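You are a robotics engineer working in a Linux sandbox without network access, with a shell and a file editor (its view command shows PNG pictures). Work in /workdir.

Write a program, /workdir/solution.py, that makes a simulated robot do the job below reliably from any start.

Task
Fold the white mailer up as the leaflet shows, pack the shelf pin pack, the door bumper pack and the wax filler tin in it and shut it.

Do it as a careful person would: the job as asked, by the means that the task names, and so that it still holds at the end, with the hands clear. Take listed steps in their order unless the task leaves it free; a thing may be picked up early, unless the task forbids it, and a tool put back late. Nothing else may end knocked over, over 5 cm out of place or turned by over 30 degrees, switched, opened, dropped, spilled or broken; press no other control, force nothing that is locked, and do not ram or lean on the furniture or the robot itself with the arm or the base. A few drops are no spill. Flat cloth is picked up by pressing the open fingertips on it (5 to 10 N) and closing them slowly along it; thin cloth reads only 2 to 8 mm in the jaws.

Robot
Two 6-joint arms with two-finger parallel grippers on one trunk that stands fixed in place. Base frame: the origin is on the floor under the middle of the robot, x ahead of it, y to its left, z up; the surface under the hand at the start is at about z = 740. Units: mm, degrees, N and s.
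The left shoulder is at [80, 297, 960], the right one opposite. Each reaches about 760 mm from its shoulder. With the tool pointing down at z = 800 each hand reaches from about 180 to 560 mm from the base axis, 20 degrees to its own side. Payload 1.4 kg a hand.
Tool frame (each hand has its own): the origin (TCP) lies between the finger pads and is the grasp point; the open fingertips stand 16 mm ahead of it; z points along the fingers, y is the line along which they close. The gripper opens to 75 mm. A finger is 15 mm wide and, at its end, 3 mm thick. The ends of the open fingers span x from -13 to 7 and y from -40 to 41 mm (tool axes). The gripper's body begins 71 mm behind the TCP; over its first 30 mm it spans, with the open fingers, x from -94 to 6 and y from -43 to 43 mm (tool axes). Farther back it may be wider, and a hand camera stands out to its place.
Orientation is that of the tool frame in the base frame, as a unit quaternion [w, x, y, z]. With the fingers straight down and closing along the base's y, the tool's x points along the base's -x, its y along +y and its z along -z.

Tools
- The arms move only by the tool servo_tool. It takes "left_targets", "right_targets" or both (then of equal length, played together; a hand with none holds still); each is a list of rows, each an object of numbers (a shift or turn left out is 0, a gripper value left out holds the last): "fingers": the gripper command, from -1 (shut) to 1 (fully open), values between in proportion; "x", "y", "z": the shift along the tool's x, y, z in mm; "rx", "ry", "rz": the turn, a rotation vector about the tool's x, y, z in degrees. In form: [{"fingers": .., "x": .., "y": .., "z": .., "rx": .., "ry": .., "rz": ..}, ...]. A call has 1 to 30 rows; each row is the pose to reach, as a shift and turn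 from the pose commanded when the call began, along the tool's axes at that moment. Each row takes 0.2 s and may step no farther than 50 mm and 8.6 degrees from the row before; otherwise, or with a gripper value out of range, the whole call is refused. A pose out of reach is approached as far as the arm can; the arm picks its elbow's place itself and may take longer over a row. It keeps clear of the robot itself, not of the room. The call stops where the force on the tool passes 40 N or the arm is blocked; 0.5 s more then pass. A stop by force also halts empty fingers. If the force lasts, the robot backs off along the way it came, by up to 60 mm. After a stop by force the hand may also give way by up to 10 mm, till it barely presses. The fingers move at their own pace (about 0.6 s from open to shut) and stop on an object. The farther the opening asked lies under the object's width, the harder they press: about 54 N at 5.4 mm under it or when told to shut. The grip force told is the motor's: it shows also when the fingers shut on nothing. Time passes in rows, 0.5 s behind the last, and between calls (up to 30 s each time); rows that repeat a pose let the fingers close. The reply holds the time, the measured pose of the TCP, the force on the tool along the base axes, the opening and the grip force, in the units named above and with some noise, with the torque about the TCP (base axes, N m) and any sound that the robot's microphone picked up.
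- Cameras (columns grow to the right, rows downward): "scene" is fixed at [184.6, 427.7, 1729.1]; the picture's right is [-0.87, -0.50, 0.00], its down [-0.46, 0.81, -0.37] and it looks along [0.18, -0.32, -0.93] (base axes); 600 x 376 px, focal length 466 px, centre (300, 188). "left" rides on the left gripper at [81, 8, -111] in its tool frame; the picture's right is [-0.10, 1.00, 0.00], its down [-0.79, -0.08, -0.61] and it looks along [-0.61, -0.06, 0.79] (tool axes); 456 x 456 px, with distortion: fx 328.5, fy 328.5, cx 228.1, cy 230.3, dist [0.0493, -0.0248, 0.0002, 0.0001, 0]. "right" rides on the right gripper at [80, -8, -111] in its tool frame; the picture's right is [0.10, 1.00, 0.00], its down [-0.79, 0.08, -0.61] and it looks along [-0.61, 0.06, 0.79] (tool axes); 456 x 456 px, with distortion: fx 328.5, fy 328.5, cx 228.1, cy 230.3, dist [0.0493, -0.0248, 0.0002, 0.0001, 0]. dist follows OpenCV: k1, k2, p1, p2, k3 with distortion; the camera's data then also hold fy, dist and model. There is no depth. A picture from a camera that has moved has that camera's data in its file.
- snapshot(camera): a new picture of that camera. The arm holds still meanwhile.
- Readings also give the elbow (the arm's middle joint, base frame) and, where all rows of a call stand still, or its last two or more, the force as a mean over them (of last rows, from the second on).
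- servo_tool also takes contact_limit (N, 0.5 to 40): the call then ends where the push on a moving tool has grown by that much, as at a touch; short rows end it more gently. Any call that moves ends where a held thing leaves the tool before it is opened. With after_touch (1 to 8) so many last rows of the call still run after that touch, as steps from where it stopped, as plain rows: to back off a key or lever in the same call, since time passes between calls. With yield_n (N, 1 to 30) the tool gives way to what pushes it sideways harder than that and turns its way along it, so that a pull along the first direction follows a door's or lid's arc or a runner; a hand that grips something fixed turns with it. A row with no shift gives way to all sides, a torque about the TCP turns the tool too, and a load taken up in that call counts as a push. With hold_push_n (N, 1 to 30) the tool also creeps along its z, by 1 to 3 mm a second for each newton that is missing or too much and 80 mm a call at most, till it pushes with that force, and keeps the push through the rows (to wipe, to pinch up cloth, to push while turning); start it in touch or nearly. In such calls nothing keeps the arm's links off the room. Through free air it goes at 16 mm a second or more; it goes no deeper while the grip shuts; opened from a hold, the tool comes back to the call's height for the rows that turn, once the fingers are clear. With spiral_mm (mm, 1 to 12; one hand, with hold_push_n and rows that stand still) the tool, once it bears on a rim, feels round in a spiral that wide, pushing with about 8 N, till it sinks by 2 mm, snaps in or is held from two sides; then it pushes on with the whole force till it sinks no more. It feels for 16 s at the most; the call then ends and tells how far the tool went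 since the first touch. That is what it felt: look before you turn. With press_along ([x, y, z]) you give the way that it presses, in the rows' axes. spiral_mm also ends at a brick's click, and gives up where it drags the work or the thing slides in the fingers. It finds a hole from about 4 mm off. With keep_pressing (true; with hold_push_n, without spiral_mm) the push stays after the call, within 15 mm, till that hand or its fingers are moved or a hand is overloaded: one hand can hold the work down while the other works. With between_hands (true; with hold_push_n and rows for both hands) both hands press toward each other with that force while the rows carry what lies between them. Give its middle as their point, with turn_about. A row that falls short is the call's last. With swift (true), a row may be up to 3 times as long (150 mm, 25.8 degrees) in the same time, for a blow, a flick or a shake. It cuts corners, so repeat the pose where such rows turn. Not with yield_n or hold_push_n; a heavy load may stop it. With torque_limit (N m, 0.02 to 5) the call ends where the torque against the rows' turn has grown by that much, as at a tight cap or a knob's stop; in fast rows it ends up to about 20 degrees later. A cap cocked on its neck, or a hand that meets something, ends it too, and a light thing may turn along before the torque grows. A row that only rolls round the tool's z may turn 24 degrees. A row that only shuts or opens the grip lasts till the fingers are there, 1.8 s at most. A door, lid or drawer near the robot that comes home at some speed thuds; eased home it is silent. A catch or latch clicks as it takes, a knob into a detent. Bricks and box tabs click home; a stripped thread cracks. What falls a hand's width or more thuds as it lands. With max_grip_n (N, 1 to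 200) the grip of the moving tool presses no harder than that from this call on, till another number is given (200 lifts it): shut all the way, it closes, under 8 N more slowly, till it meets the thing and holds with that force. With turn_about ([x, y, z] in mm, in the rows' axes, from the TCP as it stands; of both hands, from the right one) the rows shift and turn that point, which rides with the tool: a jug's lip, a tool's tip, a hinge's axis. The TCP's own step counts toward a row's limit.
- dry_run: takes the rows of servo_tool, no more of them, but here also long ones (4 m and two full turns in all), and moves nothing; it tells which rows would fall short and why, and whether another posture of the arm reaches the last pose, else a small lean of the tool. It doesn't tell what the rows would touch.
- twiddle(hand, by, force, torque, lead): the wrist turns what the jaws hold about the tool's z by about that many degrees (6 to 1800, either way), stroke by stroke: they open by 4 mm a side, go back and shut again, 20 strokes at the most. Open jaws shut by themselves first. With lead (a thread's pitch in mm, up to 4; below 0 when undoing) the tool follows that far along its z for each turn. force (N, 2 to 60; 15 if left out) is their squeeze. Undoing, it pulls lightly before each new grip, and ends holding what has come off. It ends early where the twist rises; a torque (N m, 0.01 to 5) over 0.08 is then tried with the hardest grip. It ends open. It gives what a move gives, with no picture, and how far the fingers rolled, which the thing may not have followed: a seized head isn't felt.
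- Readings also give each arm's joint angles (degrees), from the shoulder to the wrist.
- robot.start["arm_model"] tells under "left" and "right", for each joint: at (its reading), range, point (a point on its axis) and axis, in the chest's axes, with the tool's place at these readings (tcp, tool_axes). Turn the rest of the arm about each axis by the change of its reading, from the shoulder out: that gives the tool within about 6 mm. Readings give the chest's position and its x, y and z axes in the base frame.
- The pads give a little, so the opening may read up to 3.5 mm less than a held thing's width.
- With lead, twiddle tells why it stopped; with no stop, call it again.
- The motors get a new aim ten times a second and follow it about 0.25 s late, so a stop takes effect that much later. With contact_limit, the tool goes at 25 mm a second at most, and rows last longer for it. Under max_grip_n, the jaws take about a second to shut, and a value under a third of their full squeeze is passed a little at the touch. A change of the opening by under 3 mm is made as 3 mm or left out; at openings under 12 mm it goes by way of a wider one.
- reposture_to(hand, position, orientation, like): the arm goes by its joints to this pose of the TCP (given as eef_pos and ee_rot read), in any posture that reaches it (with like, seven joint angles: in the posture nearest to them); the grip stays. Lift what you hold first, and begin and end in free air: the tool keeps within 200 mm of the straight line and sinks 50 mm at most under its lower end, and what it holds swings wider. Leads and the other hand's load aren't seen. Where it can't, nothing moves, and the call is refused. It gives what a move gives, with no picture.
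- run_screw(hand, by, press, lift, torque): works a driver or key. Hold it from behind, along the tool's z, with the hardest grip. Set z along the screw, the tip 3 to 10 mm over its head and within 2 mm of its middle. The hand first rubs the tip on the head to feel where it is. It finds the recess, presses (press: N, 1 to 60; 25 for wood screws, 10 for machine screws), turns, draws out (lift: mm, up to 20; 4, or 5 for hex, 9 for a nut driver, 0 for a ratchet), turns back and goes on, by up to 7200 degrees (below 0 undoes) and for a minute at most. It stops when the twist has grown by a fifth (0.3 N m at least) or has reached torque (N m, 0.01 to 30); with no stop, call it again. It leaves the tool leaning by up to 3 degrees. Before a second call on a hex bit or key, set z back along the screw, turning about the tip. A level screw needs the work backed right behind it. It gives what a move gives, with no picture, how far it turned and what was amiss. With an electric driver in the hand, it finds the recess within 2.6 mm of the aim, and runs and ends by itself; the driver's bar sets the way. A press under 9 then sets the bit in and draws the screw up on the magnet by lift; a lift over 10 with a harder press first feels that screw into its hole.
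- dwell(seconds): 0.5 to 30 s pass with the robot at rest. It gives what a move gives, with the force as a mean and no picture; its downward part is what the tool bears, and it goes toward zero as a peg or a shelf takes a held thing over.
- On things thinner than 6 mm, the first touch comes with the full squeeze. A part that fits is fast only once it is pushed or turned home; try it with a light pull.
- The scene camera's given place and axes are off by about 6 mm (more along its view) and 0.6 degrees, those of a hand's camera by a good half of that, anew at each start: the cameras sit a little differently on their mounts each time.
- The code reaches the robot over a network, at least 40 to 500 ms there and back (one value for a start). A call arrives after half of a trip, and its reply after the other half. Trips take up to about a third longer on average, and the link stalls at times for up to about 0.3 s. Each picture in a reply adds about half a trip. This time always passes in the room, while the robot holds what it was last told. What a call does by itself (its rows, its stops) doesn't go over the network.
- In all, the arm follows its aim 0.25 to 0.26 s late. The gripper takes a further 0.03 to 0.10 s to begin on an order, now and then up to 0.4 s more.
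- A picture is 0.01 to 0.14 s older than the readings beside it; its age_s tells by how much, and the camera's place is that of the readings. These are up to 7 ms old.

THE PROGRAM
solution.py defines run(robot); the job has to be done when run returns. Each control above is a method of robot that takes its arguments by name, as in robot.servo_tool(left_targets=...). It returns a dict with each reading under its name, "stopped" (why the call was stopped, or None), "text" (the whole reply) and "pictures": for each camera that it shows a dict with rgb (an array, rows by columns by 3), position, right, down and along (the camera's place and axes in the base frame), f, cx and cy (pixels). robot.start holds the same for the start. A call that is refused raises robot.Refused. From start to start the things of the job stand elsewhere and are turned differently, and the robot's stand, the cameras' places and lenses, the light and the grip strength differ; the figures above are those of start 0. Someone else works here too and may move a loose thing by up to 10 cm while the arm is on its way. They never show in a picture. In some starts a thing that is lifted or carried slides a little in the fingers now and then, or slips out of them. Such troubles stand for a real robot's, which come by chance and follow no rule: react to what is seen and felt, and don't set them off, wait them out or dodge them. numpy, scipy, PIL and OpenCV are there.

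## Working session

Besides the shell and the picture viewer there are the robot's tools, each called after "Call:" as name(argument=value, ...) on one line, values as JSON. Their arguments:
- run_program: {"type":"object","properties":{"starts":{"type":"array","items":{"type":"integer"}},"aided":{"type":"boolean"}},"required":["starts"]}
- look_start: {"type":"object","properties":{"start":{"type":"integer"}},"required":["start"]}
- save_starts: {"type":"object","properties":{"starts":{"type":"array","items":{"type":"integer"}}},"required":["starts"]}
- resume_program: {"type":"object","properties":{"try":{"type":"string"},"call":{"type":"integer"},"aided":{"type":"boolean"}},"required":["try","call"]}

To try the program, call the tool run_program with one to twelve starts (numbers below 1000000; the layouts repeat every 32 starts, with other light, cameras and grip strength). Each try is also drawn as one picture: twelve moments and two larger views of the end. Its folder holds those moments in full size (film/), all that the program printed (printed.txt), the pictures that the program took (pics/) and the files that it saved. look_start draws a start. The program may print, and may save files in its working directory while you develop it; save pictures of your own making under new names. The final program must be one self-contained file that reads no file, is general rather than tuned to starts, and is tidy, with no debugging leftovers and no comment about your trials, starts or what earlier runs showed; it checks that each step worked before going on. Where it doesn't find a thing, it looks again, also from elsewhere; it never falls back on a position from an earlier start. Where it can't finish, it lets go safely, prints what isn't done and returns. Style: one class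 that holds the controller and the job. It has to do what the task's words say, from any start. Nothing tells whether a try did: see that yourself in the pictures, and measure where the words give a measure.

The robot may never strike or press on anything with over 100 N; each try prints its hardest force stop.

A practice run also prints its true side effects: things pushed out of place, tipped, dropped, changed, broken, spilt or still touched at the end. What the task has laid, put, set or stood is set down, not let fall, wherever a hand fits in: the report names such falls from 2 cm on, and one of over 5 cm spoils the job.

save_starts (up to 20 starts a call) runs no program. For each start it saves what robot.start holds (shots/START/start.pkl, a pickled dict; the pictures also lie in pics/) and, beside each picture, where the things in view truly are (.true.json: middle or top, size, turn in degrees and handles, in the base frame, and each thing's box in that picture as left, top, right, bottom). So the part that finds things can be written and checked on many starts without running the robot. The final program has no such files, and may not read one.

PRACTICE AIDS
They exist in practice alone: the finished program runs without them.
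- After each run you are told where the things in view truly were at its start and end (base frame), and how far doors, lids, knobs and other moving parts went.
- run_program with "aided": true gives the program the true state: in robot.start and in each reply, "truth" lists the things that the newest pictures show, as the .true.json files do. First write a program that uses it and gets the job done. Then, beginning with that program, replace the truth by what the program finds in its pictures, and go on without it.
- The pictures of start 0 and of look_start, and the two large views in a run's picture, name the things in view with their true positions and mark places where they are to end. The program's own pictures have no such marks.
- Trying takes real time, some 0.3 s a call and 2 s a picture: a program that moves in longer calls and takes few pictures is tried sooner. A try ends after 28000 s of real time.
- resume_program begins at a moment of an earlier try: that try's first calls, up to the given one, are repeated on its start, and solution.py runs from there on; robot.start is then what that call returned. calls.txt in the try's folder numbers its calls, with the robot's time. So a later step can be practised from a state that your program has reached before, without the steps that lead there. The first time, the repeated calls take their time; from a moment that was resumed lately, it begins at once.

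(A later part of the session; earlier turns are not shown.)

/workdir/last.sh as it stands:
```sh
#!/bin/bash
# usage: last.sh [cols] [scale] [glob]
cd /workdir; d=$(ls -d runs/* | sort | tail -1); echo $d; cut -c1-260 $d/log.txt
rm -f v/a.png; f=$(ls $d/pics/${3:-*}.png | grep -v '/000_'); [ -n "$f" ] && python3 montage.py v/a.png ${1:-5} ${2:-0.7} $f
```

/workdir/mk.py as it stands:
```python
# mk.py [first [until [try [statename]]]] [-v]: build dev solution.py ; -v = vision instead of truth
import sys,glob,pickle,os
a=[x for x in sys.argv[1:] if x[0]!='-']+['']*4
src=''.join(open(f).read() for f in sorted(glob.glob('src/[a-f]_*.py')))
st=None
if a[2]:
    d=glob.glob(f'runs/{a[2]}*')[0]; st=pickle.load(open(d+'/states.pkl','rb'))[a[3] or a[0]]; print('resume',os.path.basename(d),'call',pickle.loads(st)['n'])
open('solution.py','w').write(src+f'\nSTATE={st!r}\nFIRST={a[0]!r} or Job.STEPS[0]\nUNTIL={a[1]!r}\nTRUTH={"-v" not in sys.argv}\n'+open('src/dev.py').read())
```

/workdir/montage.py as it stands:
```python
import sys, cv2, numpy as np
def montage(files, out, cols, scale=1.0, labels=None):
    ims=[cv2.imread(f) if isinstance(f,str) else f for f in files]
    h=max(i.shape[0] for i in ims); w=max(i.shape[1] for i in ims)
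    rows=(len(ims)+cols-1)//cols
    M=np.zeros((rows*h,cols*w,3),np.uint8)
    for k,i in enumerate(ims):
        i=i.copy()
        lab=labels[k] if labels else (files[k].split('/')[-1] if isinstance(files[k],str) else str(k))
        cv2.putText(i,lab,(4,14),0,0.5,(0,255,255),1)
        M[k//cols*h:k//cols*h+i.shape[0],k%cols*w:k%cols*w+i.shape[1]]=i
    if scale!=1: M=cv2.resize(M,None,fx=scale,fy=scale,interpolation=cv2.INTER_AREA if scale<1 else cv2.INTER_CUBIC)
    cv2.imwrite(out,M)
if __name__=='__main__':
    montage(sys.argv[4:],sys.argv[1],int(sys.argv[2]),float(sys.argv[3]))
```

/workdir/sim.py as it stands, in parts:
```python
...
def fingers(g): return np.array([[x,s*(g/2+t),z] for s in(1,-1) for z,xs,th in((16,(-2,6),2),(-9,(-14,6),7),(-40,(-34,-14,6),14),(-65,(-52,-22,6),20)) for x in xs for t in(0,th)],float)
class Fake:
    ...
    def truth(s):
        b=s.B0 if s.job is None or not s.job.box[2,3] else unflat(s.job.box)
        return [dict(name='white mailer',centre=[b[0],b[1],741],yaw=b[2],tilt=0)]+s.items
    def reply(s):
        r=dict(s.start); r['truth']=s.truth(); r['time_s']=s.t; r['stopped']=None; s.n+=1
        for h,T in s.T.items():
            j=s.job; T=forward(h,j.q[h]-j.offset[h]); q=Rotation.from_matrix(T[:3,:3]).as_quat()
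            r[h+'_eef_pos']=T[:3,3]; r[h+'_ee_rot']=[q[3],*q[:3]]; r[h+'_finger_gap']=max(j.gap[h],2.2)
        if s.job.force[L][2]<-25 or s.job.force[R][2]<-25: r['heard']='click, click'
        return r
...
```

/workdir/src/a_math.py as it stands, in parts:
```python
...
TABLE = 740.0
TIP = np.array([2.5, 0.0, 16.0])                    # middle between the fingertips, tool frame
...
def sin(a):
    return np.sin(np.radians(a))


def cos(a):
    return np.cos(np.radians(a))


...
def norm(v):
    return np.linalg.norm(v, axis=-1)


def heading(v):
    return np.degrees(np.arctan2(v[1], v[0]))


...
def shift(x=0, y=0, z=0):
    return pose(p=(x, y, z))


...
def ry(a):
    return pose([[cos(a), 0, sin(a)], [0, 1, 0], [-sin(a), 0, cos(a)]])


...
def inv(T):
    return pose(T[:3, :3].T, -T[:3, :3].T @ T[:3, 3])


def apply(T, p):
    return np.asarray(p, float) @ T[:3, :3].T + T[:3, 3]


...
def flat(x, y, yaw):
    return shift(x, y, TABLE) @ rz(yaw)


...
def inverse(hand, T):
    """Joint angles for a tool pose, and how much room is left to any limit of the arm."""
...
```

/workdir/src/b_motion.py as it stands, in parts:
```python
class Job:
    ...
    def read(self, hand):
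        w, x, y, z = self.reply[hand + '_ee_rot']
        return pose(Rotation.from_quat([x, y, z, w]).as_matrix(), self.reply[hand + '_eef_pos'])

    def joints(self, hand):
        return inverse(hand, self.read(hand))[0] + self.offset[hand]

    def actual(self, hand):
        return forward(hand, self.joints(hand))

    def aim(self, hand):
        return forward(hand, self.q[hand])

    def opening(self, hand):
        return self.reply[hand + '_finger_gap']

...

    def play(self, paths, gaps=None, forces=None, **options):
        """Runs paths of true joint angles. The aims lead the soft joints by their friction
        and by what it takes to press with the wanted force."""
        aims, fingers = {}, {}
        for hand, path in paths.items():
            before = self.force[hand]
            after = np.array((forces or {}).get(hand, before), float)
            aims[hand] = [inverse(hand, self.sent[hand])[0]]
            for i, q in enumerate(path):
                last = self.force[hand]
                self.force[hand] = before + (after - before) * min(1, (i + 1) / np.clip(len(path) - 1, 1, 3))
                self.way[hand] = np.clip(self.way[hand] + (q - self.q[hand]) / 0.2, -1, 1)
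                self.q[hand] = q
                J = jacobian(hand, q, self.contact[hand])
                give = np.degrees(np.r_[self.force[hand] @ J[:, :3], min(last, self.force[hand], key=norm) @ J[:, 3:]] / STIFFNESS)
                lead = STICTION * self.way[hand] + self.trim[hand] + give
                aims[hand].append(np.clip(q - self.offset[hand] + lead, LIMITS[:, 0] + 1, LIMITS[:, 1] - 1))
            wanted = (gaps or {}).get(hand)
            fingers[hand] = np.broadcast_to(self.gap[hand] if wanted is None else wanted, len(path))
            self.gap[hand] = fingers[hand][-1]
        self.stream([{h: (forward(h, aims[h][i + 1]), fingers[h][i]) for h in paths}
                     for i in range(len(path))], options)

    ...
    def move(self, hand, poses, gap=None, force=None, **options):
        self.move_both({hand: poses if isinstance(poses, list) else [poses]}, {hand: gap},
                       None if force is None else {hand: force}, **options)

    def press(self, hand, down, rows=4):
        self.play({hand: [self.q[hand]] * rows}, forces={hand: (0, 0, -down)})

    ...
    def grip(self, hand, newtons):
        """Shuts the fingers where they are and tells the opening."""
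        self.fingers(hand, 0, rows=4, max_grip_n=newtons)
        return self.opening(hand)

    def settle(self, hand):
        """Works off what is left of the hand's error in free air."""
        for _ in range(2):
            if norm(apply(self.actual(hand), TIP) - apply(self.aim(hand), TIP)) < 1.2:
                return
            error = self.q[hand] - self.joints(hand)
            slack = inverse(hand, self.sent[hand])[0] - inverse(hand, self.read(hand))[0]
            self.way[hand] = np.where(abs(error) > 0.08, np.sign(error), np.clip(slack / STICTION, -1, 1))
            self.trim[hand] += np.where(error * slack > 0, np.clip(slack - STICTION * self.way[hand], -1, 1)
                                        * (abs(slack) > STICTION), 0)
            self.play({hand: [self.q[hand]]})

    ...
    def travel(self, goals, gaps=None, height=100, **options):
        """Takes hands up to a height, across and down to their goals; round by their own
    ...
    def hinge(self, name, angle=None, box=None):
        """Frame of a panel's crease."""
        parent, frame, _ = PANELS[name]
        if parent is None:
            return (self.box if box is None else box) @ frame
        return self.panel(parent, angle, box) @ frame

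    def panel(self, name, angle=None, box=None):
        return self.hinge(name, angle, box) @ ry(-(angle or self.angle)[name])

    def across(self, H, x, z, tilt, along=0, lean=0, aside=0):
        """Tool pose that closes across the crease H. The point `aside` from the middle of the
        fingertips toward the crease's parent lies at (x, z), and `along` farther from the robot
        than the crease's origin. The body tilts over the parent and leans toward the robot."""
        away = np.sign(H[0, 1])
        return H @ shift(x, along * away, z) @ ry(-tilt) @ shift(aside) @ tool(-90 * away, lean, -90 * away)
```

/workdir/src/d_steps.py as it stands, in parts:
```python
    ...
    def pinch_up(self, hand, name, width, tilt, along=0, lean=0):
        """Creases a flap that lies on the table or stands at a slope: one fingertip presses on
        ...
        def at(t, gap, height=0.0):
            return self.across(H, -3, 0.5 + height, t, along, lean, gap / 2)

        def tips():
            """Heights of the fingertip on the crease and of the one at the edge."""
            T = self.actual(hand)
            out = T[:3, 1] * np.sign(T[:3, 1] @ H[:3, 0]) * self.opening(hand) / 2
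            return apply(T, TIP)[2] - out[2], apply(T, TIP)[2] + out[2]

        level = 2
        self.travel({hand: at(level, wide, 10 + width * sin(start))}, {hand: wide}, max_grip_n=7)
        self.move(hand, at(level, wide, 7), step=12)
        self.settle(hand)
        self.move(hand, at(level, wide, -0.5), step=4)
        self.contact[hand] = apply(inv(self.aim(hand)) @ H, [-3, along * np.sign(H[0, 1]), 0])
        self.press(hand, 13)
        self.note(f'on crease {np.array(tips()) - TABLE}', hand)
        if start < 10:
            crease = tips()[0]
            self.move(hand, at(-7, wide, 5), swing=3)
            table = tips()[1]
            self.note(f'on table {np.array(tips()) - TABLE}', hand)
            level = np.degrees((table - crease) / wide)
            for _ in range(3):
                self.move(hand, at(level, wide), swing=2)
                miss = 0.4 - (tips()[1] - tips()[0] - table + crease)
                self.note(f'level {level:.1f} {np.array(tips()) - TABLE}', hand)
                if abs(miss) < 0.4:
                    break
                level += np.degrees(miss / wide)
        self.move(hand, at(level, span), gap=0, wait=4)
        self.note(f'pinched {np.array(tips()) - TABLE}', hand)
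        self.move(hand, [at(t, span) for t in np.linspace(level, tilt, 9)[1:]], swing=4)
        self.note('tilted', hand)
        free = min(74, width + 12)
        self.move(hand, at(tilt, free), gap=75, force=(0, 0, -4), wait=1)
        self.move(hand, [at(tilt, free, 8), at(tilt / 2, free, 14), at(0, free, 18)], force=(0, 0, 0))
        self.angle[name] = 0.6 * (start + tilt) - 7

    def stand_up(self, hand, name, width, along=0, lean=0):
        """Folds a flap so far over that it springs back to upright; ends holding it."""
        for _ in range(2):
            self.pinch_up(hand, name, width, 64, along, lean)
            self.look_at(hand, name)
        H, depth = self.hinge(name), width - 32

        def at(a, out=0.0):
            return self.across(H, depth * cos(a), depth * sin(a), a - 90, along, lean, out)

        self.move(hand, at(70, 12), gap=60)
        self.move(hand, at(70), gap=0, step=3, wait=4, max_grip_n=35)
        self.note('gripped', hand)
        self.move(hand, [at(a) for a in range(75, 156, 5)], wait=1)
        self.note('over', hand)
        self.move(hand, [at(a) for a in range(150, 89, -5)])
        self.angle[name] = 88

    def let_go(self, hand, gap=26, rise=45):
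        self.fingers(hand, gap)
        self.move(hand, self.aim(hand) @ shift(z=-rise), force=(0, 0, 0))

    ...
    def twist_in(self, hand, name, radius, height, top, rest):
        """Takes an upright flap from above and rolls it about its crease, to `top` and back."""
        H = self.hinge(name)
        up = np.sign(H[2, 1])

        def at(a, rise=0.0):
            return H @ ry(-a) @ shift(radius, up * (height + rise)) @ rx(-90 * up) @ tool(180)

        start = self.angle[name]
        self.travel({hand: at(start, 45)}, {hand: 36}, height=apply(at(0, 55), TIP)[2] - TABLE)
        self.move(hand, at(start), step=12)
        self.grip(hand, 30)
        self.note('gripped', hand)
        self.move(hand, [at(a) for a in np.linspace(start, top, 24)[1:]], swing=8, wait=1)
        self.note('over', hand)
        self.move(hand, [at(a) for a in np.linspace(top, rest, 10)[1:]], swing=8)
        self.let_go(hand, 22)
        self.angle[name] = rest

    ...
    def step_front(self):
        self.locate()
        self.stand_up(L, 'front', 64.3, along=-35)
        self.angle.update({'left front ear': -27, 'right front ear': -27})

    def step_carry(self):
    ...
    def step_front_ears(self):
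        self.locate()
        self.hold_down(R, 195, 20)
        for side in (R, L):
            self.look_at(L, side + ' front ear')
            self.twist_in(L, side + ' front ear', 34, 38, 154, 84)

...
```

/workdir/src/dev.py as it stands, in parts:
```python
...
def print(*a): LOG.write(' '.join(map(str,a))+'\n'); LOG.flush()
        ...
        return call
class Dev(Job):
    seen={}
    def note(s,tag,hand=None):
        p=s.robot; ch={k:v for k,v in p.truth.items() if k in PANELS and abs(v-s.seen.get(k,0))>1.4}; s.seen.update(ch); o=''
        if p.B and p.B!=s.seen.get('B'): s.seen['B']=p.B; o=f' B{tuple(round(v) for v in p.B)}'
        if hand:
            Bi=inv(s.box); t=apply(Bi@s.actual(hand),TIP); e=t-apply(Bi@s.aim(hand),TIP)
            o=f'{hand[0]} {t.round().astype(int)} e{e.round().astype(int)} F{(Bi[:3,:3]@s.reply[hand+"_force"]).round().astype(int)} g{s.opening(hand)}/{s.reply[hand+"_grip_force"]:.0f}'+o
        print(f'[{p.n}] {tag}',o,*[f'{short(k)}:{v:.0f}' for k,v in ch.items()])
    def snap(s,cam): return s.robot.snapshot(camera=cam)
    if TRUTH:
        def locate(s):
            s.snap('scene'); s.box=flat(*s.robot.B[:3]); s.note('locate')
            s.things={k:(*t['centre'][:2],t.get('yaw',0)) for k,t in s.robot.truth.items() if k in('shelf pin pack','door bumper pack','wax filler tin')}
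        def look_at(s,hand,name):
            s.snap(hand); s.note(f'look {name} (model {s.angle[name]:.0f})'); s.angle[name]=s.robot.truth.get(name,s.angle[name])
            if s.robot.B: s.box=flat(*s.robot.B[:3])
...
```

Call:
resume_program(try="026_start18", call=33, aided=true)

```text
start 18: the program ran to its end; ended at 137 s after 34 calls; force stops 0; side effects: none; picture: runs/027_start18/film.png
truly, at the start (base frame, mm): white mailer middle [444.0, 116.0, 741.0], turned -90.0 degrees; shelf pin pack middle [561.0, -162.0, 749.0], turned 156.0 degrees; white mailer inside top [448.0, 116.0, 743.0], turned -90.0 degrees; door bumper pack middle [611.0, -77.0, 748.0], turned -87.0 degrees; wax filler tin middle [370.0, -177.0, 749.0], turned -148.0 degrees; white mailer front wall middle [351.0, 116.0, 741.0], turned to 0.0 degrees (shut 90.0, open 0.0); white mailer left front ear middle [352.0, 234.0, 741.0], turned to -0.0 degrees (shut 90.0, open 0.0); white mailer right front ear middle [351.0, -1.0, 741.0], turned to -0.0 degrees (shut 90.0, open 0.0); white mailer right inner wall middle [443.0, -81.0, 741.0], turned to 0.0 degrees (shut 90.0, open 0.0); white mailer right wall top middle [443.0, -46.0, 741.0], turned to 0.0 degrees (shut 90.0, open 0.0); white mailer right outer wall middle [444.0, -10.0, 741.0], turned to 0.0 degrees (shut 90.0, open 0.0); white mailer left outer wall middle [445.0, 242.0, 741.0], turned to 0.0 degrees (shut 90.0, open 0.0); white mailer left wall top middle [445.0, 278.0, 741.0], turned to 0.0 degrees (shut 90.0, open 0.0); black liner middle [500.0, -235.0, 747.0], turned 0.0 degrees; white mailer left inner wall middle [446.0, 313.0, 741.0], turned to 0.0 degrees (shut 90.0, open 0.0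); white mailer back wall middle [539.0, 115.0, 741.0], turned to -0.0 degrees (shut 90.0, open 0.0)
truly, at the end (base frame, mm): white mailer middle [412.0, 164.0, 742.0], turned -12.0 degrees; shelf pin pack middle [561.0, -162.0, 749.0], turned 156.0 degrees; white mailer inside top [413.0, 168.0, 743.0], turned -12.0 degrees; door bumper pack middle [611.0, -77.0, 748.0], turned -87.0 degrees; wax filler tin middle [370.0, -177.0, 749.0], turned -148.0 degrees; white mailer front wall middle [392.0, 73.0, 742.0], turned to 0.1 degrees (shut 90.0, open 0.0); white mailer left front ear middle [278.0, 98.0, 742.0], turned to 0.0 degrees (shut 90.0, open 0.0); white mailer left outer wall middle [289.0, 191.0, 741.0], turned to -0.0 degrees (shut 90.0, open 0.0); white mailer left wall top middle [254.0, 198.0, 741.0], turned to 0.0 degrees (shut 90.0, open 0.0); white mailer right front ear middle [507.0, 49.0, 742.0], turned to 0.0 degrees (shut 90.0, open 0.0); white mailer back wall middle [432.0, 256.0, 742.0], turned to -0.0 degrees (shut 90.0, open 0.0); white mailer right outer wall middle [535.0, 138.0, 742.0], turned to 0.0 degrees (shut 90.0, open 0.0); white mailer left inner wall middle [219.0, 206.0, 742.0], turned to 0.0 degrees (shut 90.0, open 0.0); white mailer left back ear middle [317.0, 280.0, 742.0], turned to 0.1 degrees (shut 90.0, open 0.0); white mailer right wall top middle [570.0, 130.0, 742.0], turned to -0.0 degrees (shut 90.0, open 0.0); white mailer right back ear middle [546.0, 230.0, 742.0], turned to 0.0 degrees (shut 90.0, open 0.0)
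truly, parts that move: white mailer front wall turns from 90 (shut) to 0 (open) degrees: 0 at the start, 0 to 0.9 on the way, 0.1 at the end; white mailer left front ear turns from 90 (shut) to 0 (open) degrees: -0 at the start, -0 to -0 on the way, 0 at the end; white mailer right front ear turns from 90 (shut) to 0 (open) degrees: -0 at the start, -0 to 0.1 on the way, 0 at the end; white mailer right inner wall turns from 90 (shut) to 0 (open) degrees: 0 at the start, 0 to 0 on the way, 0 at the end; white mailer right wall top turns from 90 (shut) to 0 (open) degrees: 0 at the start, 0 to 0 on the way, -0 at the end; white mailer right outer wall turns from 90 (shut) to 0 (open) degrees: 0 at the start, 0 to 0 on the way, 0 at the end; white mailer left outer wall turns from 90 (shut) to 0 (open) degrees: 0 at the start, 0 to 0 on the way, -0 at the end; white mailer left wall top turns from 90 (shut) to 0 (open) degrees: 0 at the start, 0 to 0.1 on the way, 0 at the end
```

```bash
cd /workdir && ./last.sh 4 0.7
```

```text
runs/027_start18
== front [33] t=68
[34] locate  B(411, 154, -11, 0)
[40] on crease [1.8 4.4] l [-31 -98   3] e[ 4 -3  0] F[ 0  1 16] g72.9/0
[41] on table [ 5.5 -0.3] l [-31 -98   3] e[ 4 -3  0] F[-2  5 12] g72.5/0
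[42] level -1.6 [2.2 0.7] l [-30 -97   1] e[ 5 -2  1] F[ 1 -2 12] g72.9/0
[43] pinched [2.1 1.2] l [-31 -95   2] e[ 4 -3  1] F[ 2 -2 12] g65.1/5 B(411, 153, -11, 0)
[44] tilted l [-35 -66   3] e[  0   7 -29] F[-1 -4  6] g0.0/40 B(411, 151, -11, 0)
[47] look front (model 31)  B(412, 159, -12, 0)
[54] on crease [1.9 4.8] l [-33 -98   3] e[ 2 -2  1] F[ 1 -1 14] g74.7/0
[55] on table [ 4.8 -0.6] l [-33 -99   2] e[ 2 -4  0] F[-1  5 14] g74.4/0 B(411, 159, -12, 0)
[56] level -1.9 [2.1 1. ] l [-33 -97   2] e[ 2 -2  1] F[ 1 -2 12] g74.7/0
[57] level -2.7 [2.2 0.4] l [-34 -99   1] e[ 1 -4  1] F[-1  0 10] g75.1/0
[58] pinched [2.1 0.2] l [-33 -95   1] e[ 2 -3  1] F[ 1 -3 12] g67.3/4 B(411, 158, -11, 0)
[59] tilted l [-35 -64   3] e[  0   9 -28] F[ 0 -3  6] g0.0/0 B(412, 159, -12, 0)
[62] look front (model 31)  B(412, 164, -12, 0)
[64] gripped l [-37 -72  30] e[-2  0 -2] F[-2  1  0] g0.0/14
[65] over l [-32 -30  14] e[ 3  2 -1] F[ 0 -1  0] g0.0/13
== carry [66] t=136
[67] last 
```

```bash
cd /workdir && python3 - <<'EOF'
s=open('src/d_steps.py').read()
s=s.replace("{hand: wide}, max_grip_n=7)","{hand: wide}, max_grip_n=9)").replace("self.press(hand, 13)","self.press(hand, 18)")
s=s.replace("""        self.move(hand, at(level, span), gap=0, wait=4)
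        self.note(f'pinched {np.array(tips()) - TABLE}', hand)
        self.move(hand, [at(t, span) for t in np.linspace(level, tilt, 9)[1:]], swing=4)
        self.note('tilted', hand)
""","""        self.move(hand, at(level, span - 6), gap=0, wait=4)
        self.note(f'pinched {np.array(tips()) - TABLE}', hand)
        self.fingers(hand, 0, 4)
        self.note(f'pinched {np.array(tips()) - TABLE}', hand)
        for ts in np.array_split(np.linspace(level, tilt, 9)[1:], 4):
            self.move(hand, [at(t, span - 3) for t in ts], swing=4)
            self.note('tilted', hand)
""")
open('src/d_steps.py','w').write(s)
EOF
python3 mk.py front carry 026 && python3 sim.py 18 | tail -5
```

```text
resume 026_start18 call 33
front        clear 88; room 24; table 13;
ok calls 36 time 64
```

Call:
resume_program(try="026_start18", call=33, aided=true)

```text
start 18: the program ran to its end; ended at 146 s after 41 calls; force stops 0; side effects: none; picture: runs/028_start18/film.png
truly, at the start (base frame, mm): white mailer middle [444.0, 116.0, 741.0], turned -90.0 degrees; shelf pin pack middle [561.0, -162.0, 749.0], turned 156.0 degrees; white mailer inside top [448.0, 116.0, 743.0], turned -90.0 degrees; door bumper pack middle [611.0, -77.0, 748.0], turned -87.0 degrees; wax filler tin middle [370.0, -177.0, 749.0], turned -148.0 degrees; white mailer front wall middle [351.0, 116.0, 741.0], turned to 0.0 degrees (shut 90.0, open 0.0); white mailer left front ear middle [352.0, 234.0, 741.0], turned to -0.0 degrees (shut 90.0, open 0.0); white mailer right front ear middle [351.0, -1.0, 741.0], turned to -0.0 degrees (shut 90.0, open 0.0); white mailer right inner wall middle [443.0, -81.0, 741.0], turned to 0.0 degrees (shut 90.0, open 0.0); white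 mailer right wall top middle [443.0, -46.0, 741.0], turned to 0.0 degrees (shut 90.0, open 0.0); white mailer right outer wall middle [444.0, -10.0, 741.0], turned to 0.0 degrees (shut 90.0, open 0.0); white mailer left outer wall middle [445.0, 242.0, 741.0], turned to 0.0 degrees (shut 90.0, open 0.0); white mailer left wall top middle [445.0, 278.0, 741.0], turned to 0.0 degrees (shut 90.0, open 0.0); black liner middle [500.0, -235.0, 747.0], turned 0.0 degrees; white mailer left inner wall middle [446.0, 313.0, 741.0], turned to 0.0 degrees (shut 90.0, open 0.0); white mailer back wall middle [539.0, 115.0, 741.0], turned to -0.0 degrees (shut 90.0, open 0.0)
truly, at the end (base frame, mm): white mailer middle [408.0, 164.0, 742.0], turned -12.0 degrees; shelf pin pack middle [561.0, -162.0, 749.0], turned 156.0 degrees; white mailer inside top [409.0, 168.0, 743.0], turned -12.0 degrees; door bumper pack middle [611.0, -77.0, 748.0], turned -87.0 degrees; wax filler tin middle [370.0, -177.0, 749.0], turned -148.0 degrees; white mailer front wall middle [389.0, 73.0, 742.0], turned to 0.8 degrees (shut 90.0, open 0.0); white mailer left front ear middle [274.0, 98.0, 742.0], turned to 0.0 degrees (shut 90.0, open 0.0); white mailer left outer wall middle [285.0, 190.0, 742.0], turned to -0.0 degrees (shut 90.0, open 0.0); white mailer left wall top middle [250.0, 198.0, 742.0], turned to 0.0 degrees (shut 90.0, open 0.0); white mailer right front ear middle [504.0, 49.0, 742.0], turned to 0.1 degrees (shut 90.0, open 0.0); white mailer back wall middle [427.0, 256.0, 742.0], turned to -0.0 degrees (shut 90.0, open 0.0); white mailer right outer wall middle [531.0, 138.0, 742.0], turned to 0.0 degrees (shut 90.0, open 0.0); white mailer left inner wall middle [215.0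, 205.0, 742.0], turned to 0.0 degrees (shut 90.0, open 0.0); white mailer left back ear middle [312.0, 279.0, 742.0], turned to 0.1 degrees (shut 90.0, open 0.0); white mailer right wall top middle [566.0, 131.0, 742.0], turned to -0.0 degrees (shut 90.0, open 0.0); white mailer right back ear middle [542.0, 231.0, 742.0], turned to 0.1 degrees (shut 90.0, open 0.0)
truly, parts that move: white mailer front wall turns from 90 (shut) to 0 (open) degrees: 0 at the start, 0 to 1.6 on the way, 0.8 at the end; white mailer left front ear turns from 90 (shut) to 0 (open) degrees: -0 at the start, -0 to -0 on the way, 0 at the end; white mailer right front ear turns from 90 (shut) to 0 (open) degrees: -0 at the start, -0 to 0.1 on the way, 0.1 at the end; white mailer right inner wall turns from 90 (shut) to 0 (open) degrees: 0 at the start, 0 to 0 on the way, 0 at the end; white mailer right wall top turns from 90 (shut) to 0 (open) degrees: 0 at the start, 0 to 0 on the way, -0 at the end; white mailer right outer wall turns from 90 (shut) to 0 (open) degrees: 0 at the start, 0 to 0.1 on the way, 0 at the end; white mailer left outer wall turns from 90 (shut) to 0 (open) degrees: 0 at the start, 0 to 0 on the way, -0 at the end; white mailer left wall top turns from 90 (shut) to 0 (open) degrees: 0 at the start, 0 to 0.1 on the way, 0 at the end
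```

```bash
cd /workdir && ./last.sh 4 0.7
```

```text
runs/028_start18
== front [33] t=68
[34] locate  B(411, 154, -11, 0)
[40] on crease [1.4 4. ] l [-31 -97   3] e[ 4 -2  0] F[ 1  1 21] g72.9/0
[41] on table [ 3.9 -0.8] l [-31 -98   2] e[ 4 -4 -1] F[-1  7 18] g72.2/0
[42] level -1.7 [1.8 0.1] l [-31 -97   1] e[ 4 -2  0] F[ 1 -2 17] g72.9/0
[43] pinched [1.7 1.6] l [-31 -95   2] e[ 4 -6  1] F[ 0 -1 17] g64.8/7 front:2
[44] pinched [1.7 1.6] l [-31 -95   2] e[ 4 -6  1] F[ 0 -2 18] g64.4/7
[45] tilted l [-30 -87   8] e[ 5  2 -2] F[ 2  0 14] g42.9/0 B(412, 153, -11, 0) front:0
[46] tilted l [-31 -74   3] e[  4  12 -15] F[ 2  1 12] g3.0/0 B(411, 149, -11, 0)
[47] tilted l [-31 -71   2] e[  4   8 -23] F[ 0 -3 12] g0.0/40
[48] tilted l [-32 -68   2] e[  3   4 -29] F[-1 -5 10] g0.0/40
[51] look front (model 31)  B(409, 160, -12, 0)
[58] on crease [1.5 4.4] l [-38 -94   3] e[-3  1  0] F[-2  0 20] g74.7/0
[59] on table [ 4.6 -0.8] l [-38 -96   2] e[-3 -1 -1] F[-3  7 19] g74.0/0
[60] level -1.8 [ 1.7 -0.3] l [-37 -94   1] e[-2  1  0] F[ 2 -1 17] g74.7/0
[61] pinched [1.8 0.4] l [-37 -92   1] e[-2 -4  0] F[ 1 -3 16] g70.7/8
[62] pinched [1.8 0.4] l [-37 -92   1] e[-2 -4  0] F[ 1 -2 16] g70.7/8
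[63] tilted l [-36 -85   9] e[-1  4 -1] F[-1  1 14] g52.5/0 B(410, 161, -12, 0)
[64] tilted l [-37 -74   6] e[ -2  12 -12] F[ 0  1 12] g15.5/0 B(409, 158, -12, 0)
[65] tilted l [-36 -68   2] e[ -1  11 -23] F[-1 -3  9] g0.0/0 B(408, 156, -11, 0)
[66] tilted l [-36 -66   3] e[ -1   6 -28] F[-1 -5 11] g0.0/0 B(409, 157, -11, 0)
[69] look front (model 31)  B(408, 164, -12, 0)
[71] gripped l [-36 -70  34] e[-1  2  2] F[ 0 -1 -1] g0.0/10
[72] over l [-33 -30  17] e[2 2 2] F[ 0 -1  1] g0.0/11
== carry [73] t=145
[74] last 
```

```bash
cd /workdir && cat > ex/x1.py <<'EOF'
def step_x(self):
    hand,along,lean,width=L,-35,0,64.3
    for tag,x0,miss0,first,target,second,pull in [('A',-3,.5,16,60,8,0),('B',-3,.0,16,60,None,0),('C',-3,.5,16,60,8,10),('D',2,.5,16,55,8,0),('E',-3,.5,16,62,12,0)]:
        self.snap(hand); self.box=flat(*self.robot.B[:3]); print('--',tag,x0,miss0,first,target,second,pull)
        H=self.hinge('front'); wide=74
        def at(t, gap, height=0.0): return self.across(H, x0, 0.5 + height, t, along, lean, gap / 2)
        def tips():
            T = self.actual(hand); out = T[:3, 1] * np.sign(T[:3, 1] @ H[:3, 0]) * self.opening(hand) / 2
            return apply(T, TIP)[2] - out[2], apply(T, TIP)[2] + out[2]
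        def show(t):
            T = self.actual(hand); out = T[:3, 1] * np.sign(T[:3, 1] @ H[:3, 0]) * self.opening(hand) / 2
            a,b=apply(inv(H),[apply(T,TIP)-out,apply(T,TIP)+out]); F=H[:3,:3].T@self.reply[hand+'_force']
            print(f'{t} A {a[0]:.1f} {a[2]+1.5:.1f} B {b[0]:.1f} {b[2]+1.5:.1f} g{self.opening(hand)}/{self.reply[hand+"_grip_force"]:.0f} F {F[0]:.0f} {F[2]:.0f} fw {self.robot.truth["front"]} B {self.robot.B[:2]}')
        self.travel({hand: at(2, wide, 7)}, {hand: wide}, height=30 if tag!='A' else 100, max_grip_n=first); self.settle(hand)
        self.move(hand, at(2, wide, -0.5), step=4)
        self.contact[hand] = apply(inv(self.aim(hand)) @ H, [x0, along * np.sign(H[0, 1]), 0])
        self.press(hand, 16); crease = tips()[0]
        self.move(hand, at(-7, wide, 5), swing=3); table = tips()[1]; level = np.degrees((table - crease) / wide)
        for _ in range(3):
            self.move(hand, at(level, wide), swing=2)
            miss = miss0 - (tips()[1] - tips()[0] - table + crease)
            if abs(miss) < 0.3: break
            level += np.degrees(miss / wide)
        show(f'level {crease-TABLE:.1f} {table-TABLE:.1f}')
        g=width-x0-3
        self.move(hand, at(level, g), gap=target, wait=4); show('closed')
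        if second: self.fingers(hand,0,3,max_grip_n=second); show('force')
        for t in (2,7,14):
            self.move(hand, at(t, g-pull), swing=3); show(t)
        self.move(hand, at(14,74), gap=75, force=(0, 0, -4), wait=1); self.move(hand, at(2,74,20), force=(0, 0, 0))
Job.step_x=step_x; Job.STEPS=['x']
EOF
python3 - <<'EOF'
s=open('/workdir/mk.py').read()
s=s.replace("+open('src/dev.py').read())","+open('src/dev.py').read()+''.join(open(f'ex/{x[2:]}.py').read() for x in sys.argv if x[:2]=='-x'))")
open('/workdir/mk.py','w').write(s)
EOF
python3 mk.py x '' 026 front -xx1 && sed -i "s/return \[dict(name='white mailer',centre=\[b\[0\],b\[1\],741\],yaw=b\[2\],tilt=0)\]+s.items/return [dict(name='white mailer',centre=[b[0],b[1],741],yaw=b[2],tilt=0)]+s.items/" sim.py && python3 sim.py | tail -5
```

```text
Traceback (most recent call last):
  File "/workdir/mk.py", line 3, in <module>
    a=[x for x in sys.argv[1:] if x[0]!='-']+['']*4
                                  ~^^^
IndexError: string index out of range
```

```bash
cd /workdir && sed -i "s/if x\[0\]!='-'\]/if x[:1]!='-']/" mk.py && python3 mk.py x '' 026 front -xx1 && python3 sim.py | tail -5
```

```text
resume 026_start18 call 33
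x            clear 87; room 30; table 83;
ok calls 72 time 90
```

Call:
resume_program(try="026_start18", call=33, aided=true)

```text
start 18: the program ran to its end; ended at 204 s after 81 calls; force stops 0; side effects: none; picture: runs/029_start18/film.png
truly, at the start (base frame, mm): white mailer middle [444.0, 116.0, 741.0], turned -90.0 degrees; shelf pin pack middle [561.0, -162.0, 749.0], turned 156.0 degrees; white mailer inside top [448.0, 116.0, 743.0], turned -90.0 degrees; door bumper pack middle [611.0, -77.0, 748.0], turned -87.0 degrees; wax filler tin middle [370.0, -177.0, 749.0], turned -148.0 degrees; white mailer front wall middle [351.0, 116.0, 741.0], turned to 0.0 degrees (shut 90.0, open 0.0); white mailer left front ear middle [352.0, 234.0, 741.0], turned to -0.0 degrees (shut 90.0, open 0.0); white mailer right front ear middle [351.0, -1.0, 741.0], turned to -0.0 degrees (shut 90.0, open 0.0); white mailer right inner wall middle [443.0, -81.0, 741.0], turned to 0.0 degrees (shut 90.0, open 0.0); white mailer right wall top middle [443.0, -46.0, 741.0], turned to 0.0 degrees (shut 90.0, open 0.0); white mailer right outer wall middle [444.0, -10.0, 741.0], turned to 0.0 degrees (shut 90.0, open 0.0); white mailer left outer wall middle [445.0, 242.0, 741.0], turned to 0.0 degrees (shut 90.0, open 0.0); white mailer left wall top middle [445.0, 278.0, 741.0], turned to 0.0 degrees (shut 90.0, open 0.0); black liner middle [500.0, -235.0, 747.0], turned 0.0 degrees; white mailer left inner wall middle [446.0, 313.0, 741.0], turned to 0.0 degrees (shut 90.0, open 0.0); white mailer back wall middle [539.0, 115.0, 741.0], turned to -0.0 degrees (shut 90.0, open 0.0)
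truly, at the end (base frame, mm): white mailer middle [413.0, 158.0, 742.0], turned -11.0 degrees; shelf pin pack middle [561.0, -162.0, 749.0], turned 156.0 degrees; white mailer inside top [414.0, 162.0, 743.0], turned -11.0 degrees; door bumper pack middle [611.0, -77.0, 748.0], turned -87.0 degrees; wax filler tin middle [370.0, -177.0, 749.0], turned -148.0 degrees; white mailer front wall middle [395.0, 66.0, 744.0], turned to 3.8 degrees (shut 90.0, open 0.0); white mailer left front ear middle [280.0, 90.0, 744.0], turned to 0.0 degrees (shut 90.0, open 0.0); white mailer left outer wall middle [290.0, 183.0, 742.0], turned to 0.0 degrees (shut 90.0, open 0.0); white mailer right front ear middle [511.0, 45.0, 744.0], turned to 0.0 degrees (shut 90.0, open 0.0); white mailer left wall top middle [255.0, 190.0, 742.0], turned to 0.0 degrees (shut 90.0, open 0.0); white mailer right outer wall middle [537.0, 134.0, 742.0], turned to 0.0 degrees (shut 90.0, open 0.0); white mailer left inner wall middle [220.0, 196.0, 742.0], turned to 0.0 degrees (shut 90.0, open 0.0); white mailer back wall middle [432.0, 251.0, 742.0], turned to -0.0 degrees (shut 90.0, open 0.0); white mailer left back ear middle [316.0, 272.0, 742.0], turned to 0.0 degrees (shut 90.0, open 0.0); white mailer right wall top middle [572.0, 127.0, 742.0], turned to -0.0 degrees (shut 90.0, open 0.0); spin cap middle [370.0, -445.0, 755.0], turned 0.0 degrees
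truly, parts that move: white mailer front wall turns from 90 (shut) to 0 (open) degrees: 0 at the start, 0 to 18.8 on the way, 3.8 at the end; white mailer left front ear turns from 90 (shut) to 0 (open) degrees: -0 at the start, -0 to -0 on the way, 0 at the end; white mailer right front ear turns from 90 (shut) to 0 (open) degrees: -0 at the start, -0 to 0.1 on the way, 0 at the end; white mailer right inner wall turns from 90 (shut) to 0 (open) degrees: 0 at the start, 0 to 0 on the way, 0 at the end; white mailer right wall top turns from 90 (shut) to 0 (open) degrees: 0 at the start, 0 to 0 on the way, -0 at the end; white mailer right outer wall turns from 90 (shut) to 0 (open) degrees: 0 at the start, 0 to 0.1 on the way, 0 at the end; white mailer left outer wall turns from 90 (shut) to 0 (open) degrees: 0 at the start, 0 to 0 on the way, 0 at the end; white mailer left wall top turns from 90 (shut) to 0 (open) degrees: 0 at the start, 0 to 0.1 on the way, 0 at the end
```

```bash
cd /workdir && ./last.sh 4 0.7
```

```text
runs/029_start18
== x [33] t=68
-- A -3 0.5 16 60 8 0
level 1.7 -0.6 A -2.8 2.2 B 70.8 0.5 g73.6/0 F 1 14 fw 0.0 B (411.0, 154.0)
closed A 3.5 2.0 B 65.7 1.8 g62.2/9 F 1 13 fw 1.5 B (411.0, 153.0)
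force A 3.6 2.0 B 65.8 1.8 g62.2/9 F 1 14 fw 1.5 B (411.0, 153.0)
2 A 3.7 2.1 B 65.8 5.2 g62.2/10 F 2 14 fw 4.3 B (411.0, 154.0)
7 A 2.6 2.1 B 64.3 10.4 g62.2/9 F 2 13 fw 9.2 B (411.0, 154.0)
14 A 2.2 2.0 B 62.4 17.7 g62.2/9 F 2 15 fw 16.2 B (411.0, 154.0)
-- B -3 0.0 16 60 None 0
level 1.4 -0.7 A -1.9 1.7 B 73.2 -0.2 g75.1/0 F -1 18 fw 0.3 B (411.0, 155.0)
closed A -2.7 1.8 B 66.4 -0.4 g69.2/14 F 2 16 fw 0.5 B (411.0, 155.0)
2 A -2.7 1.9 B 66.5 5.0 g69.2/13 F 3 17 fw 5.2 B (411.0, 155.0)
7 A 1.8 1.9 B 63.3 10.8 g62.2/7 F 1 14 fw 9.9 B (412.0, 156.0)
14 A 1.6 2.1 B 61.9 17.4 g62.2/6 F 3 17 fw 15.9 B (412.0, 156.0)
-- C -3 0.5 16 60 8 10
level 1.8 -0.5 A -3.9 1.8 B 70.8 0.2 g74.7/0 F 1 15 fw 1.0 B (412.0, 157.0)
closed A 3.3 2.2 B 64.7 2.2 g61.4/9 F 2 14 fw 2.8 B (413.0, 157.0)
force A 3.3 2.1 B 64.7 2.1 g61.4/10 F 2 15 fw 2.8 B (413.0, 157.0)
2 A 2.4 2.4 B 63.7 6.4 g61.4/9 F 3 13 fw 6.6 B (413.0, 157.0)
7 A 2.1 2.4 B 62.8 11.6 g61.4/10 F 3 14 fw 11.6 B (413.0, 157.0)
14 A 1.4 2.4 B 60.6 18.8 g61.4/10 F 3 16 fw 18.4 B (413.0, 157.0)
-- D 2 0.5 16 55 8 0
level 1.4 -0.6 A 0.9 1.8 B 76.0 0.2 g75.1/0 F 2 17 fw 2.7 B (413.0, 158.0)
closed A 1.5 1.8 B 66.3 0.8 g64.8/16 F 0 16 fw 2.7 B (413.0, 157.0)
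force A 3.7 1.5 B 65.9 0.9 g62.2/9 F 1 16 fw 2.3 B (413.0, 157.0)
2 A 3.6 1.6 B 65.7 4.1 g62.2/9 F 1 18 fw 5.2 B (413.0, 157.0)
7 A 3.2 1.9 B 64.8 10.0 g62.2/9 F 1 15 fw 10.4 B (413.0, 157.0)
14 A 2.2 1.9 B 62.5 17.2 g62.2/8 F 2 18 fw 17.3 B (413.0, 157.0)
-- E -3 0.5 16 62 12 0
level 1.5 -0.9 A -1.8 1.9 B 73.3 0.3 g75.1/0 F 2 16 fw 3.3 B (413.0, 157.0)
closed A 2.4 2.0 B 65.3 1.7 g62.9/8 F 2 15 fw 4.1 B (413.0, 158.0)
force A 2.5 1.7 B 65.4 1.5 g62.9/8 F 1 14 fw 4.0 B (413.0, 158.0)
2 A 2.5 1.7 B 65.3 5.0 g62.9/8 F 2 16 fw 7.1 B (413.0, 158.0)
7 A 2.6 2.0 B 64.2 10.7 g62.2/12 F 1 15 fw 12.2 B (413.0, 158.0)
14 A 1.5 2.0 B 61.7 17.7 g62.2/12 F 1 14 fw 18.8 B (413.0, 158.0)
== end [113] t=203
[114] last  B(413, 158, -11, 0) front:4
```

```bash
cd /workdir && python3 - <<'EOF'
s=open('src/d_steps.py').read()
s=s.replace("{hand: wide}, max_grip_n=9)","{hand: wide}, max_grip_n=16)").replace("self.press(hand, 18)\n        self.note(f'on crease {np.array(tips()) - TABLE}', hand)\n","self.press(hand, 16)\n")
s=s.replace("            self.note(f'on table {np.array(tips()) - TABLE}', hand)\n","").replace("                self.note(f'level {level:.1f} {np.array(tips()) - TABLE}', hand)\n","")
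s=s.replace("miss = 0.4 - (","miss = 0.5 - (").replace("if abs(miss) < 0.4:","if abs(miss) < 0.3:")
i=s.index("        self.move(hand, at(level, span - 6), gap=0, wait=4)"); j=s.index("        free = min(74, width + 12)")
s=s[:i]+'''        if start < 10:
            self.move(hand, at(level, span - 2), gap=width - 4.5, wait=4)
        else:
            self.move(hand, at(level, span - 2), gap=0, wait=4, max_grip_n=10)
        self.fingers(hand, 0, 3, max_grip_n=10)
        self.note(f'pinched {np.array(tips()) - TABLE}', hand)
        for ts in np.array_split(np.linspace(level, tilt, 9)[1:], 4):
            self.move(hand, [at(t, self.opening(hand) + 2) for t in ts], swing=4)
            self.note('tilted', hand)
'''+s[j:]
open('src/d_steps.py','w').write(s)
EOF
python3 mk.py front back_ears 026 && python3 sim.py 18 | tail -5
```

```text
resume 026_start18 call 33
front        clear 88; room 24; table 3 (pinch_up:435 );
carry        clear 97; room 42; table 121;
front_ears   clear 6 (twist_in:494 ); room 21; table 49;
ok calls 63 time 116
```

Call:
resume_program(try="026_start18", call=33, aided=true)

```text
start 18: the program ran to its end; ended at 209 s after 65 calls; force stops 0; side effects: wj mailer right inner is still touched; picture: runs/030_start18/film.png
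truly, at the start (base frame, mm): white mailer middle [444.0, 116.0, 741.0], turned -90.0 degrees; shelf pin pack middle [561.0, -162.0, 749.0], turned 156.0 degrees; white mailer inside top [448.0, 116.0, 743.0], turned -90.0 degrees; door bumper pack middle [611.0, -77.0, 748.0], turned -87.0 degrees; wax filler tin middle [370.0, -177.0, 749.0], turned -148.0 degrees; white mailer front wall middle [351.0, 116.0, 741.0], turned to 0.0 degrees (shut 90.0, open 0.0); white mailer left front ear middle [352.0, 234.0, 741.0], turned to -0.0 degrees (shut 90.0, open 0.0); white mailer right front ear middle [351.0, -1.0, 741.0], turned to -0.0 degrees (shut 90.0, open 0.0); white mailer right inner wall middle [443.0, -81.0, 741.0], turned to 0.0 degrees (shut 90.0, open 0.0); white mailer right wall top middle [443.0, -46.0, 741.0], turned to 0.0 degrees (shut 90.0, open 0.0); white mailer right outer wall middle [444.0, -10.0, 741.0], turned to 0.0 degrees (shut 90.0, open 0.0); white mailer left outer wall middle [445.0, 242.0, 741.0], turned to 0.0 degrees (shut 90.0, open 0.0); white mailer left wall top middle [445.0, 278.0, 741.0], turned to 0.0 degrees (shut 90.0, open 0.0); black liner middle [500.0, -235.0, 747.0], turned 0.0 degrees; white mailer left inner wall middle [446.0, 313.0, 741.0], turned to 0.0 degrees (shut 90.0, open 0.0); white mailer back wall middle [539.0, 115.0, 741.0], turned to -0.0 degrees (shut 90.0, open 0.0)
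truly, at the end (base frame, mm): white mailer middle [391.0, 199.0, 742.0], turned -90.0 degrees; shelf pin pack middle [561.0, -162.0, 749.0], turned 156.0 degrees; white mailer inside top [395.0, 199.0, 743.0], turned -90.0 degrees; door bumper pack middle [611.0, -77.0, 748.0], turned -87.0 degrees; wax filler tin middle [370.0, -177.0, 749.0], turned -148.0 degrees; white mailer right inner wall middle [392.0, 2.0, 741.0], turned to 0.2 degrees (shut 90.0, open 0.0); white mailer right wall top middle [392.0, 37.0, 741.0], turned to -0.1 degrees (shut 90.0, open 0.0); white mailer left front ear middle [349.0, 293.0, 778.0], turned to 81.7 degrees (shut 90.0, open 0.0); white mailer right outer wall middle [391.0, 73.0, 742.0], turned to -0.1 degrees (shut 90.0, open 0.0); white mailer left outer wall middle [390.0, 325.0, 742.0], turned to 0.0 degrees (shut 90.0, open 0.0); white mailer right back ear middle [484.0, 82.0, 742.0], turned to 0.4 degrees (shut 90.0, open 0.0); white mailer left wall top middle [390.0, 361.0, 742.0], turned to 0.0 degrees (shut 90.0, open 0.0); white mailer front wall middle [323.0, 199.0, 773.0], turned to 78.1 degrees (shut 90.0, open 0.0); white mailer right front ear middle [350.0, 104.0, 778.0], turned to 79.9 degrees (shut 90.0, open 0.0); white mailer left inner wall middle [390.0, 396.0, 742.0], turned to 0.0 degrees (shut 90.0, open 0.0); white mailer left back ear middle [483.0, 317.0, 742.0], turned to 0.4 degrees (shut 90.0, open 0.0)
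truly, parts that move: white mailer front wall turns from 90 (shut) to 0 (open) degrees: 0 at the start, 0 to 143.6 on the way, 78.1 at the end; white mailer left front ear turns from 90 (shut) to 0 (open) degrees: -0 at the start, -13.3 to 154.7 on the way, 81.7 at the end; white mailer right front ear turns from 90 (shut) to 0 (open) degrees: -0 at the start, -13.3 to 150.9 on the way, 79.9 at the end; white mailer right inner wall turns from 90 (shut) to 0 (open) degrees: 0 at the start, 0 to 3.3 on the way, 0.2 at the end; white mailer right wall top turns from 90 (shut) to 0 (open) degrees: 0 at the start, -0.1 to 2.2 on the way, -0.1 at the end; white mailer right outer wall turns from 90 (shut) to 0 (open) degrees: 0 at the start, -5.2 to 0.4 on the way, -0.1 at the end; white mailer left outer wall turns from 90 (shut) to 0 (open) degrees: 0 at the start, 0 to 0.4 on the way, 0 at the end; white mailer left wall top turns from 90 (shut) to 0 (open) degrees: 0 at the start, 0 to 0.1 on the way, 0 at the end
```

```bash
cd /workdir && ./last.sh 4 0.7
```

```text
runs/030_start18
== front [33] t=68
[34] locate  B(411, 154, -11, 0)
[44] pinched [2.  1.6] l [-31 -96   2] e[ 4 -5  1] F[ 1 -2 14] g62.9/6
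[45] tilted l [-31 -94  10] e[ 4 -4  0] F[ 0 -3 12] g61.4/11 front:17
[46] tilted l [-31 -89  18] e[ 4 -3  0] F[ 0 -3 16] g61.4/10 B(412, 154, -11, 0) front:33
[47] tilted l [-31 -83  25] e[ 4 -3  0] F[ 0 -3 16] g61.0/9 front:50
  [48] !! stopped in row 6 (left hand): the held thing left the tool; the commanded pose is now the measured one 
[49] tilted l [-32 -60   2] e[  3  12 -28] F[ 2 -2 10] g0.0/4 B(412, 155, -11, 0) front:26
[52] look front (model 31)  B(411, 160, -12, 0)
[61] pinched [2.1 5.8] l [-31 -88   4] e[ 4 -1  1] F[ 1 -3 16] g67.0/6 B(411, 159, -12, 0)
[62] tilted l [-30 -88  11] e[ 5  4 -1] F[ 3 -1 14] g57.0/12 B(412, 162, -12, 0) front:42
[63] tilted l [-31 -83  18] e[4 0 0] F[-1 -2 18] g56.6/12 front:58
[64] tilted l [-31 -77  24] e[4 1 0] F[-1 -2 14] g55.9/7 front:74
[65] tilted l [-32 -68  29] e[3 3 1] F[-2 -4 16] g51.4/8 front:92
[68] look front (model 47)  B(411, 164, -12, 0) front:46
[70] gripped l [-36 -58  35] e[-1 14  3] F[ 2 -1  1] g2.6/27 B(417, 181, -13, 0) front:67
[71] over l [-28 -26  36] e[ 7  6 21] F[-2  0  7] g3.3/32 B(422, 169, -10, 8) front:144 lfe:-13 rfe:-13 back:8
== carry [72] t=148
== front_ears [75] t=157
[76] locate  B(389, 197, -89, 0) front:78 lfe:-4 rfe:-4 back:-0
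[80] look right front ear (model -27)  B(390, 199, -89, 0)
[84] gripped l [118 -65  28] e[ -5   1 -12] F[-1  0  1] g2.2/32 B(389, 199, -89, 0) front:86
[85] over l [ 66 -49  35] e[ 6 -1 -5] F[ 3  2 -2] g2.2/33 B(390, 198, -89, 0) front:84 rfe:151 ri:3 rt:2 ro:-5
[89] look left front ear (model -27)  B(391, 199, -90, 0) front:78 rfe:80 ri:0 rt:0 ro:-1
[93] gripped l [-127  -68   33] e[-3 -2 -6] F[-1  0  1] g2.2/28 front:87
[94] over l [-52 -46  36] e[ 8  2 -4] F[1 2 0] g2.2/28 lfe:155
== back_ears [97] t=208
[98] last  front:78 lfe:82
```

```bash
cd /workdir && python3 - <<'EOF'
s=open('src/d_steps.py').read()
i=s.index("        H, depth = self.hinge(name), width - 32"); j=s.index("    def let_go(")
s=s[:i]+'''        H, depth, start = self.hinge(name), width - 30, self.angle[name]

        def at(a, lean, out=0.0):
            return self.across(H, (depth + out) * cos(a), (depth + out) * sin(a), a - 90, along, lean)

        start, lean = self.choose(hand, [(start + more, lean + aslant) for more in (2, 8, 16) for aslant in (0, 6, 12, 18)],
                                  lambda a, lean: [at(a, lean, 36), at(a, lean)])
        self.move(hand, at(start, lean, 36), gap=40)
        self.move(hand, at(start, lean), step=8)
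        self.note(f'at {start:.0f} {lean}', hand)
        self.grip(hand, 35)
        self.note('gripped', hand)
        held = self.adopt(hand, name)
        H = self.hinge(name)
        self.move(hand, [H @ ry(-a) @ held for a in np.linspace(self.angle[name], 156, 20)], force=(0, 0, -4), wait=1)
        self.note('over', hand)
        self.move(hand, [H @ ry(-a) @ held for a in range(150, 89, -5)], force=(0, 0, 0))
        self.note('back', hand)
        self.angle[name] = 88

    def adopt(self, hand, name):
        """Takes the mailer's place and the flap's angle from the hand that holds the flap
        by its faces. Tells the hand's pose in the flap's frame."""
        T = inv(self.hinge(name)) @ self.actual(hand)
        x, _, z = apply(T, TIP)
        self.angle[name] = heading([-T[0, 2], -T[2, 2]])
        self.box = shift(*(x - z * cos(self.angle[name]) / sin(self.angle[name])) * self.hinge(name)[:3, 0]) @ self.box
        return inv(self.panel(name)) @ self.actual(hand)

'''+s[j:]
s=s.replace("""        self.move(hand, at(start), step=12)
        self.grip(hand, 30)
        self.note('gripped', hand)
        self.move(hand, [at(a) for a in np.linspace(start, top""","""        self.note('above', hand)
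        self.move(hand, at(start), step=12)
        self.note('down', hand)
        self.grip(hand, 30)
        self.note('gripped', hand)
        self.move(hand, [at(a) for a in np.linspace(start, top""")
s=s.replace("""        for ts in np.array_split(np.linspace(level, tilt, 9)[1:], 4):
            self.move(hand, [at(t, self.opening(hand) + 2) for t in ts], swing=4)
            self.note('tilted', hand)
""","""        span = max(self.opening(hand) + 2, span - 8)
        self.move(hand, [at(t, span) for t in np.linspace(level, tilt, 9)[1:]], swing=4)
        self.note('tilted', hand)
""")
s=s.replace("""        for _ in range(2):
            self.pinch_up(hand, name, width, 64, along, lean)
""","""        for tilt in (46, 66):
            self.pinch_up(hand, name, width, tilt, along, lean)
""")
s=s.replace("""        self.angle.update({'left front ear': -27, 'right front ear': -27})
""","""        self.angle.update({'left front ear': -15, 'right front ear': -15})
""")
s=s.replace("""            self.look_at(L, side + ' front ear')
""","""            self.look_at(L, 'front')
            self.look_at(L, side + ' front ear')
""")
open('src/d_steps.py','w').write(s)
s=open('src/b_motion.py').read()
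s=s.replace("""    def play(self, paths""","""    def choose(self, hand, options, poses, room=6):
        \"\"\"The first option whose poses the hand reaches with room to spare, else the roomiest.\"\"\"
        return max(options, key=lambda option: min(room, *(inverse(hand, T)[1] for T in poses(*option))))

    def play(self, paths""")
open('src/b_motion.py','w').write(s)
s=open('src/dev.py').read()
s=s.replace("""{s.reply[hand+"_grip_force"]:.0f}'+o
""","""{s.reply[hand+"_grip_force"]:.0f}'+o
            if norm(e)>5 and JOINTS: o+=f' dq{s.joints(hand)-s.q[hand]} w{s.way[hand].round().astype(int)}'
""").replace("class Dev(Job):","JOINTS=True\nclass Dev(Job):")
s=s.replace("s.angle[name]=s.robot.truth.get(name,s.angle[name])","s.angle[name]=s.robot.truth.get(name,s.angle[name])")
open('src/dev.py','w').write(s)
EOF
python3 mk.py front right_pinch 026 && python3 sim.py 18 | tail -8
```

```text
resume 026_start18 call 33
  File "<string>", line 458, in stand_up
  File "<string>", line 328, in move
  File "<string>", line 317, in move_both
  File "<string>", line 238, in solve
Trouble: the left hand cannot reach [351.  32. 771.]

[62] last 
 calls 28 time 46
```

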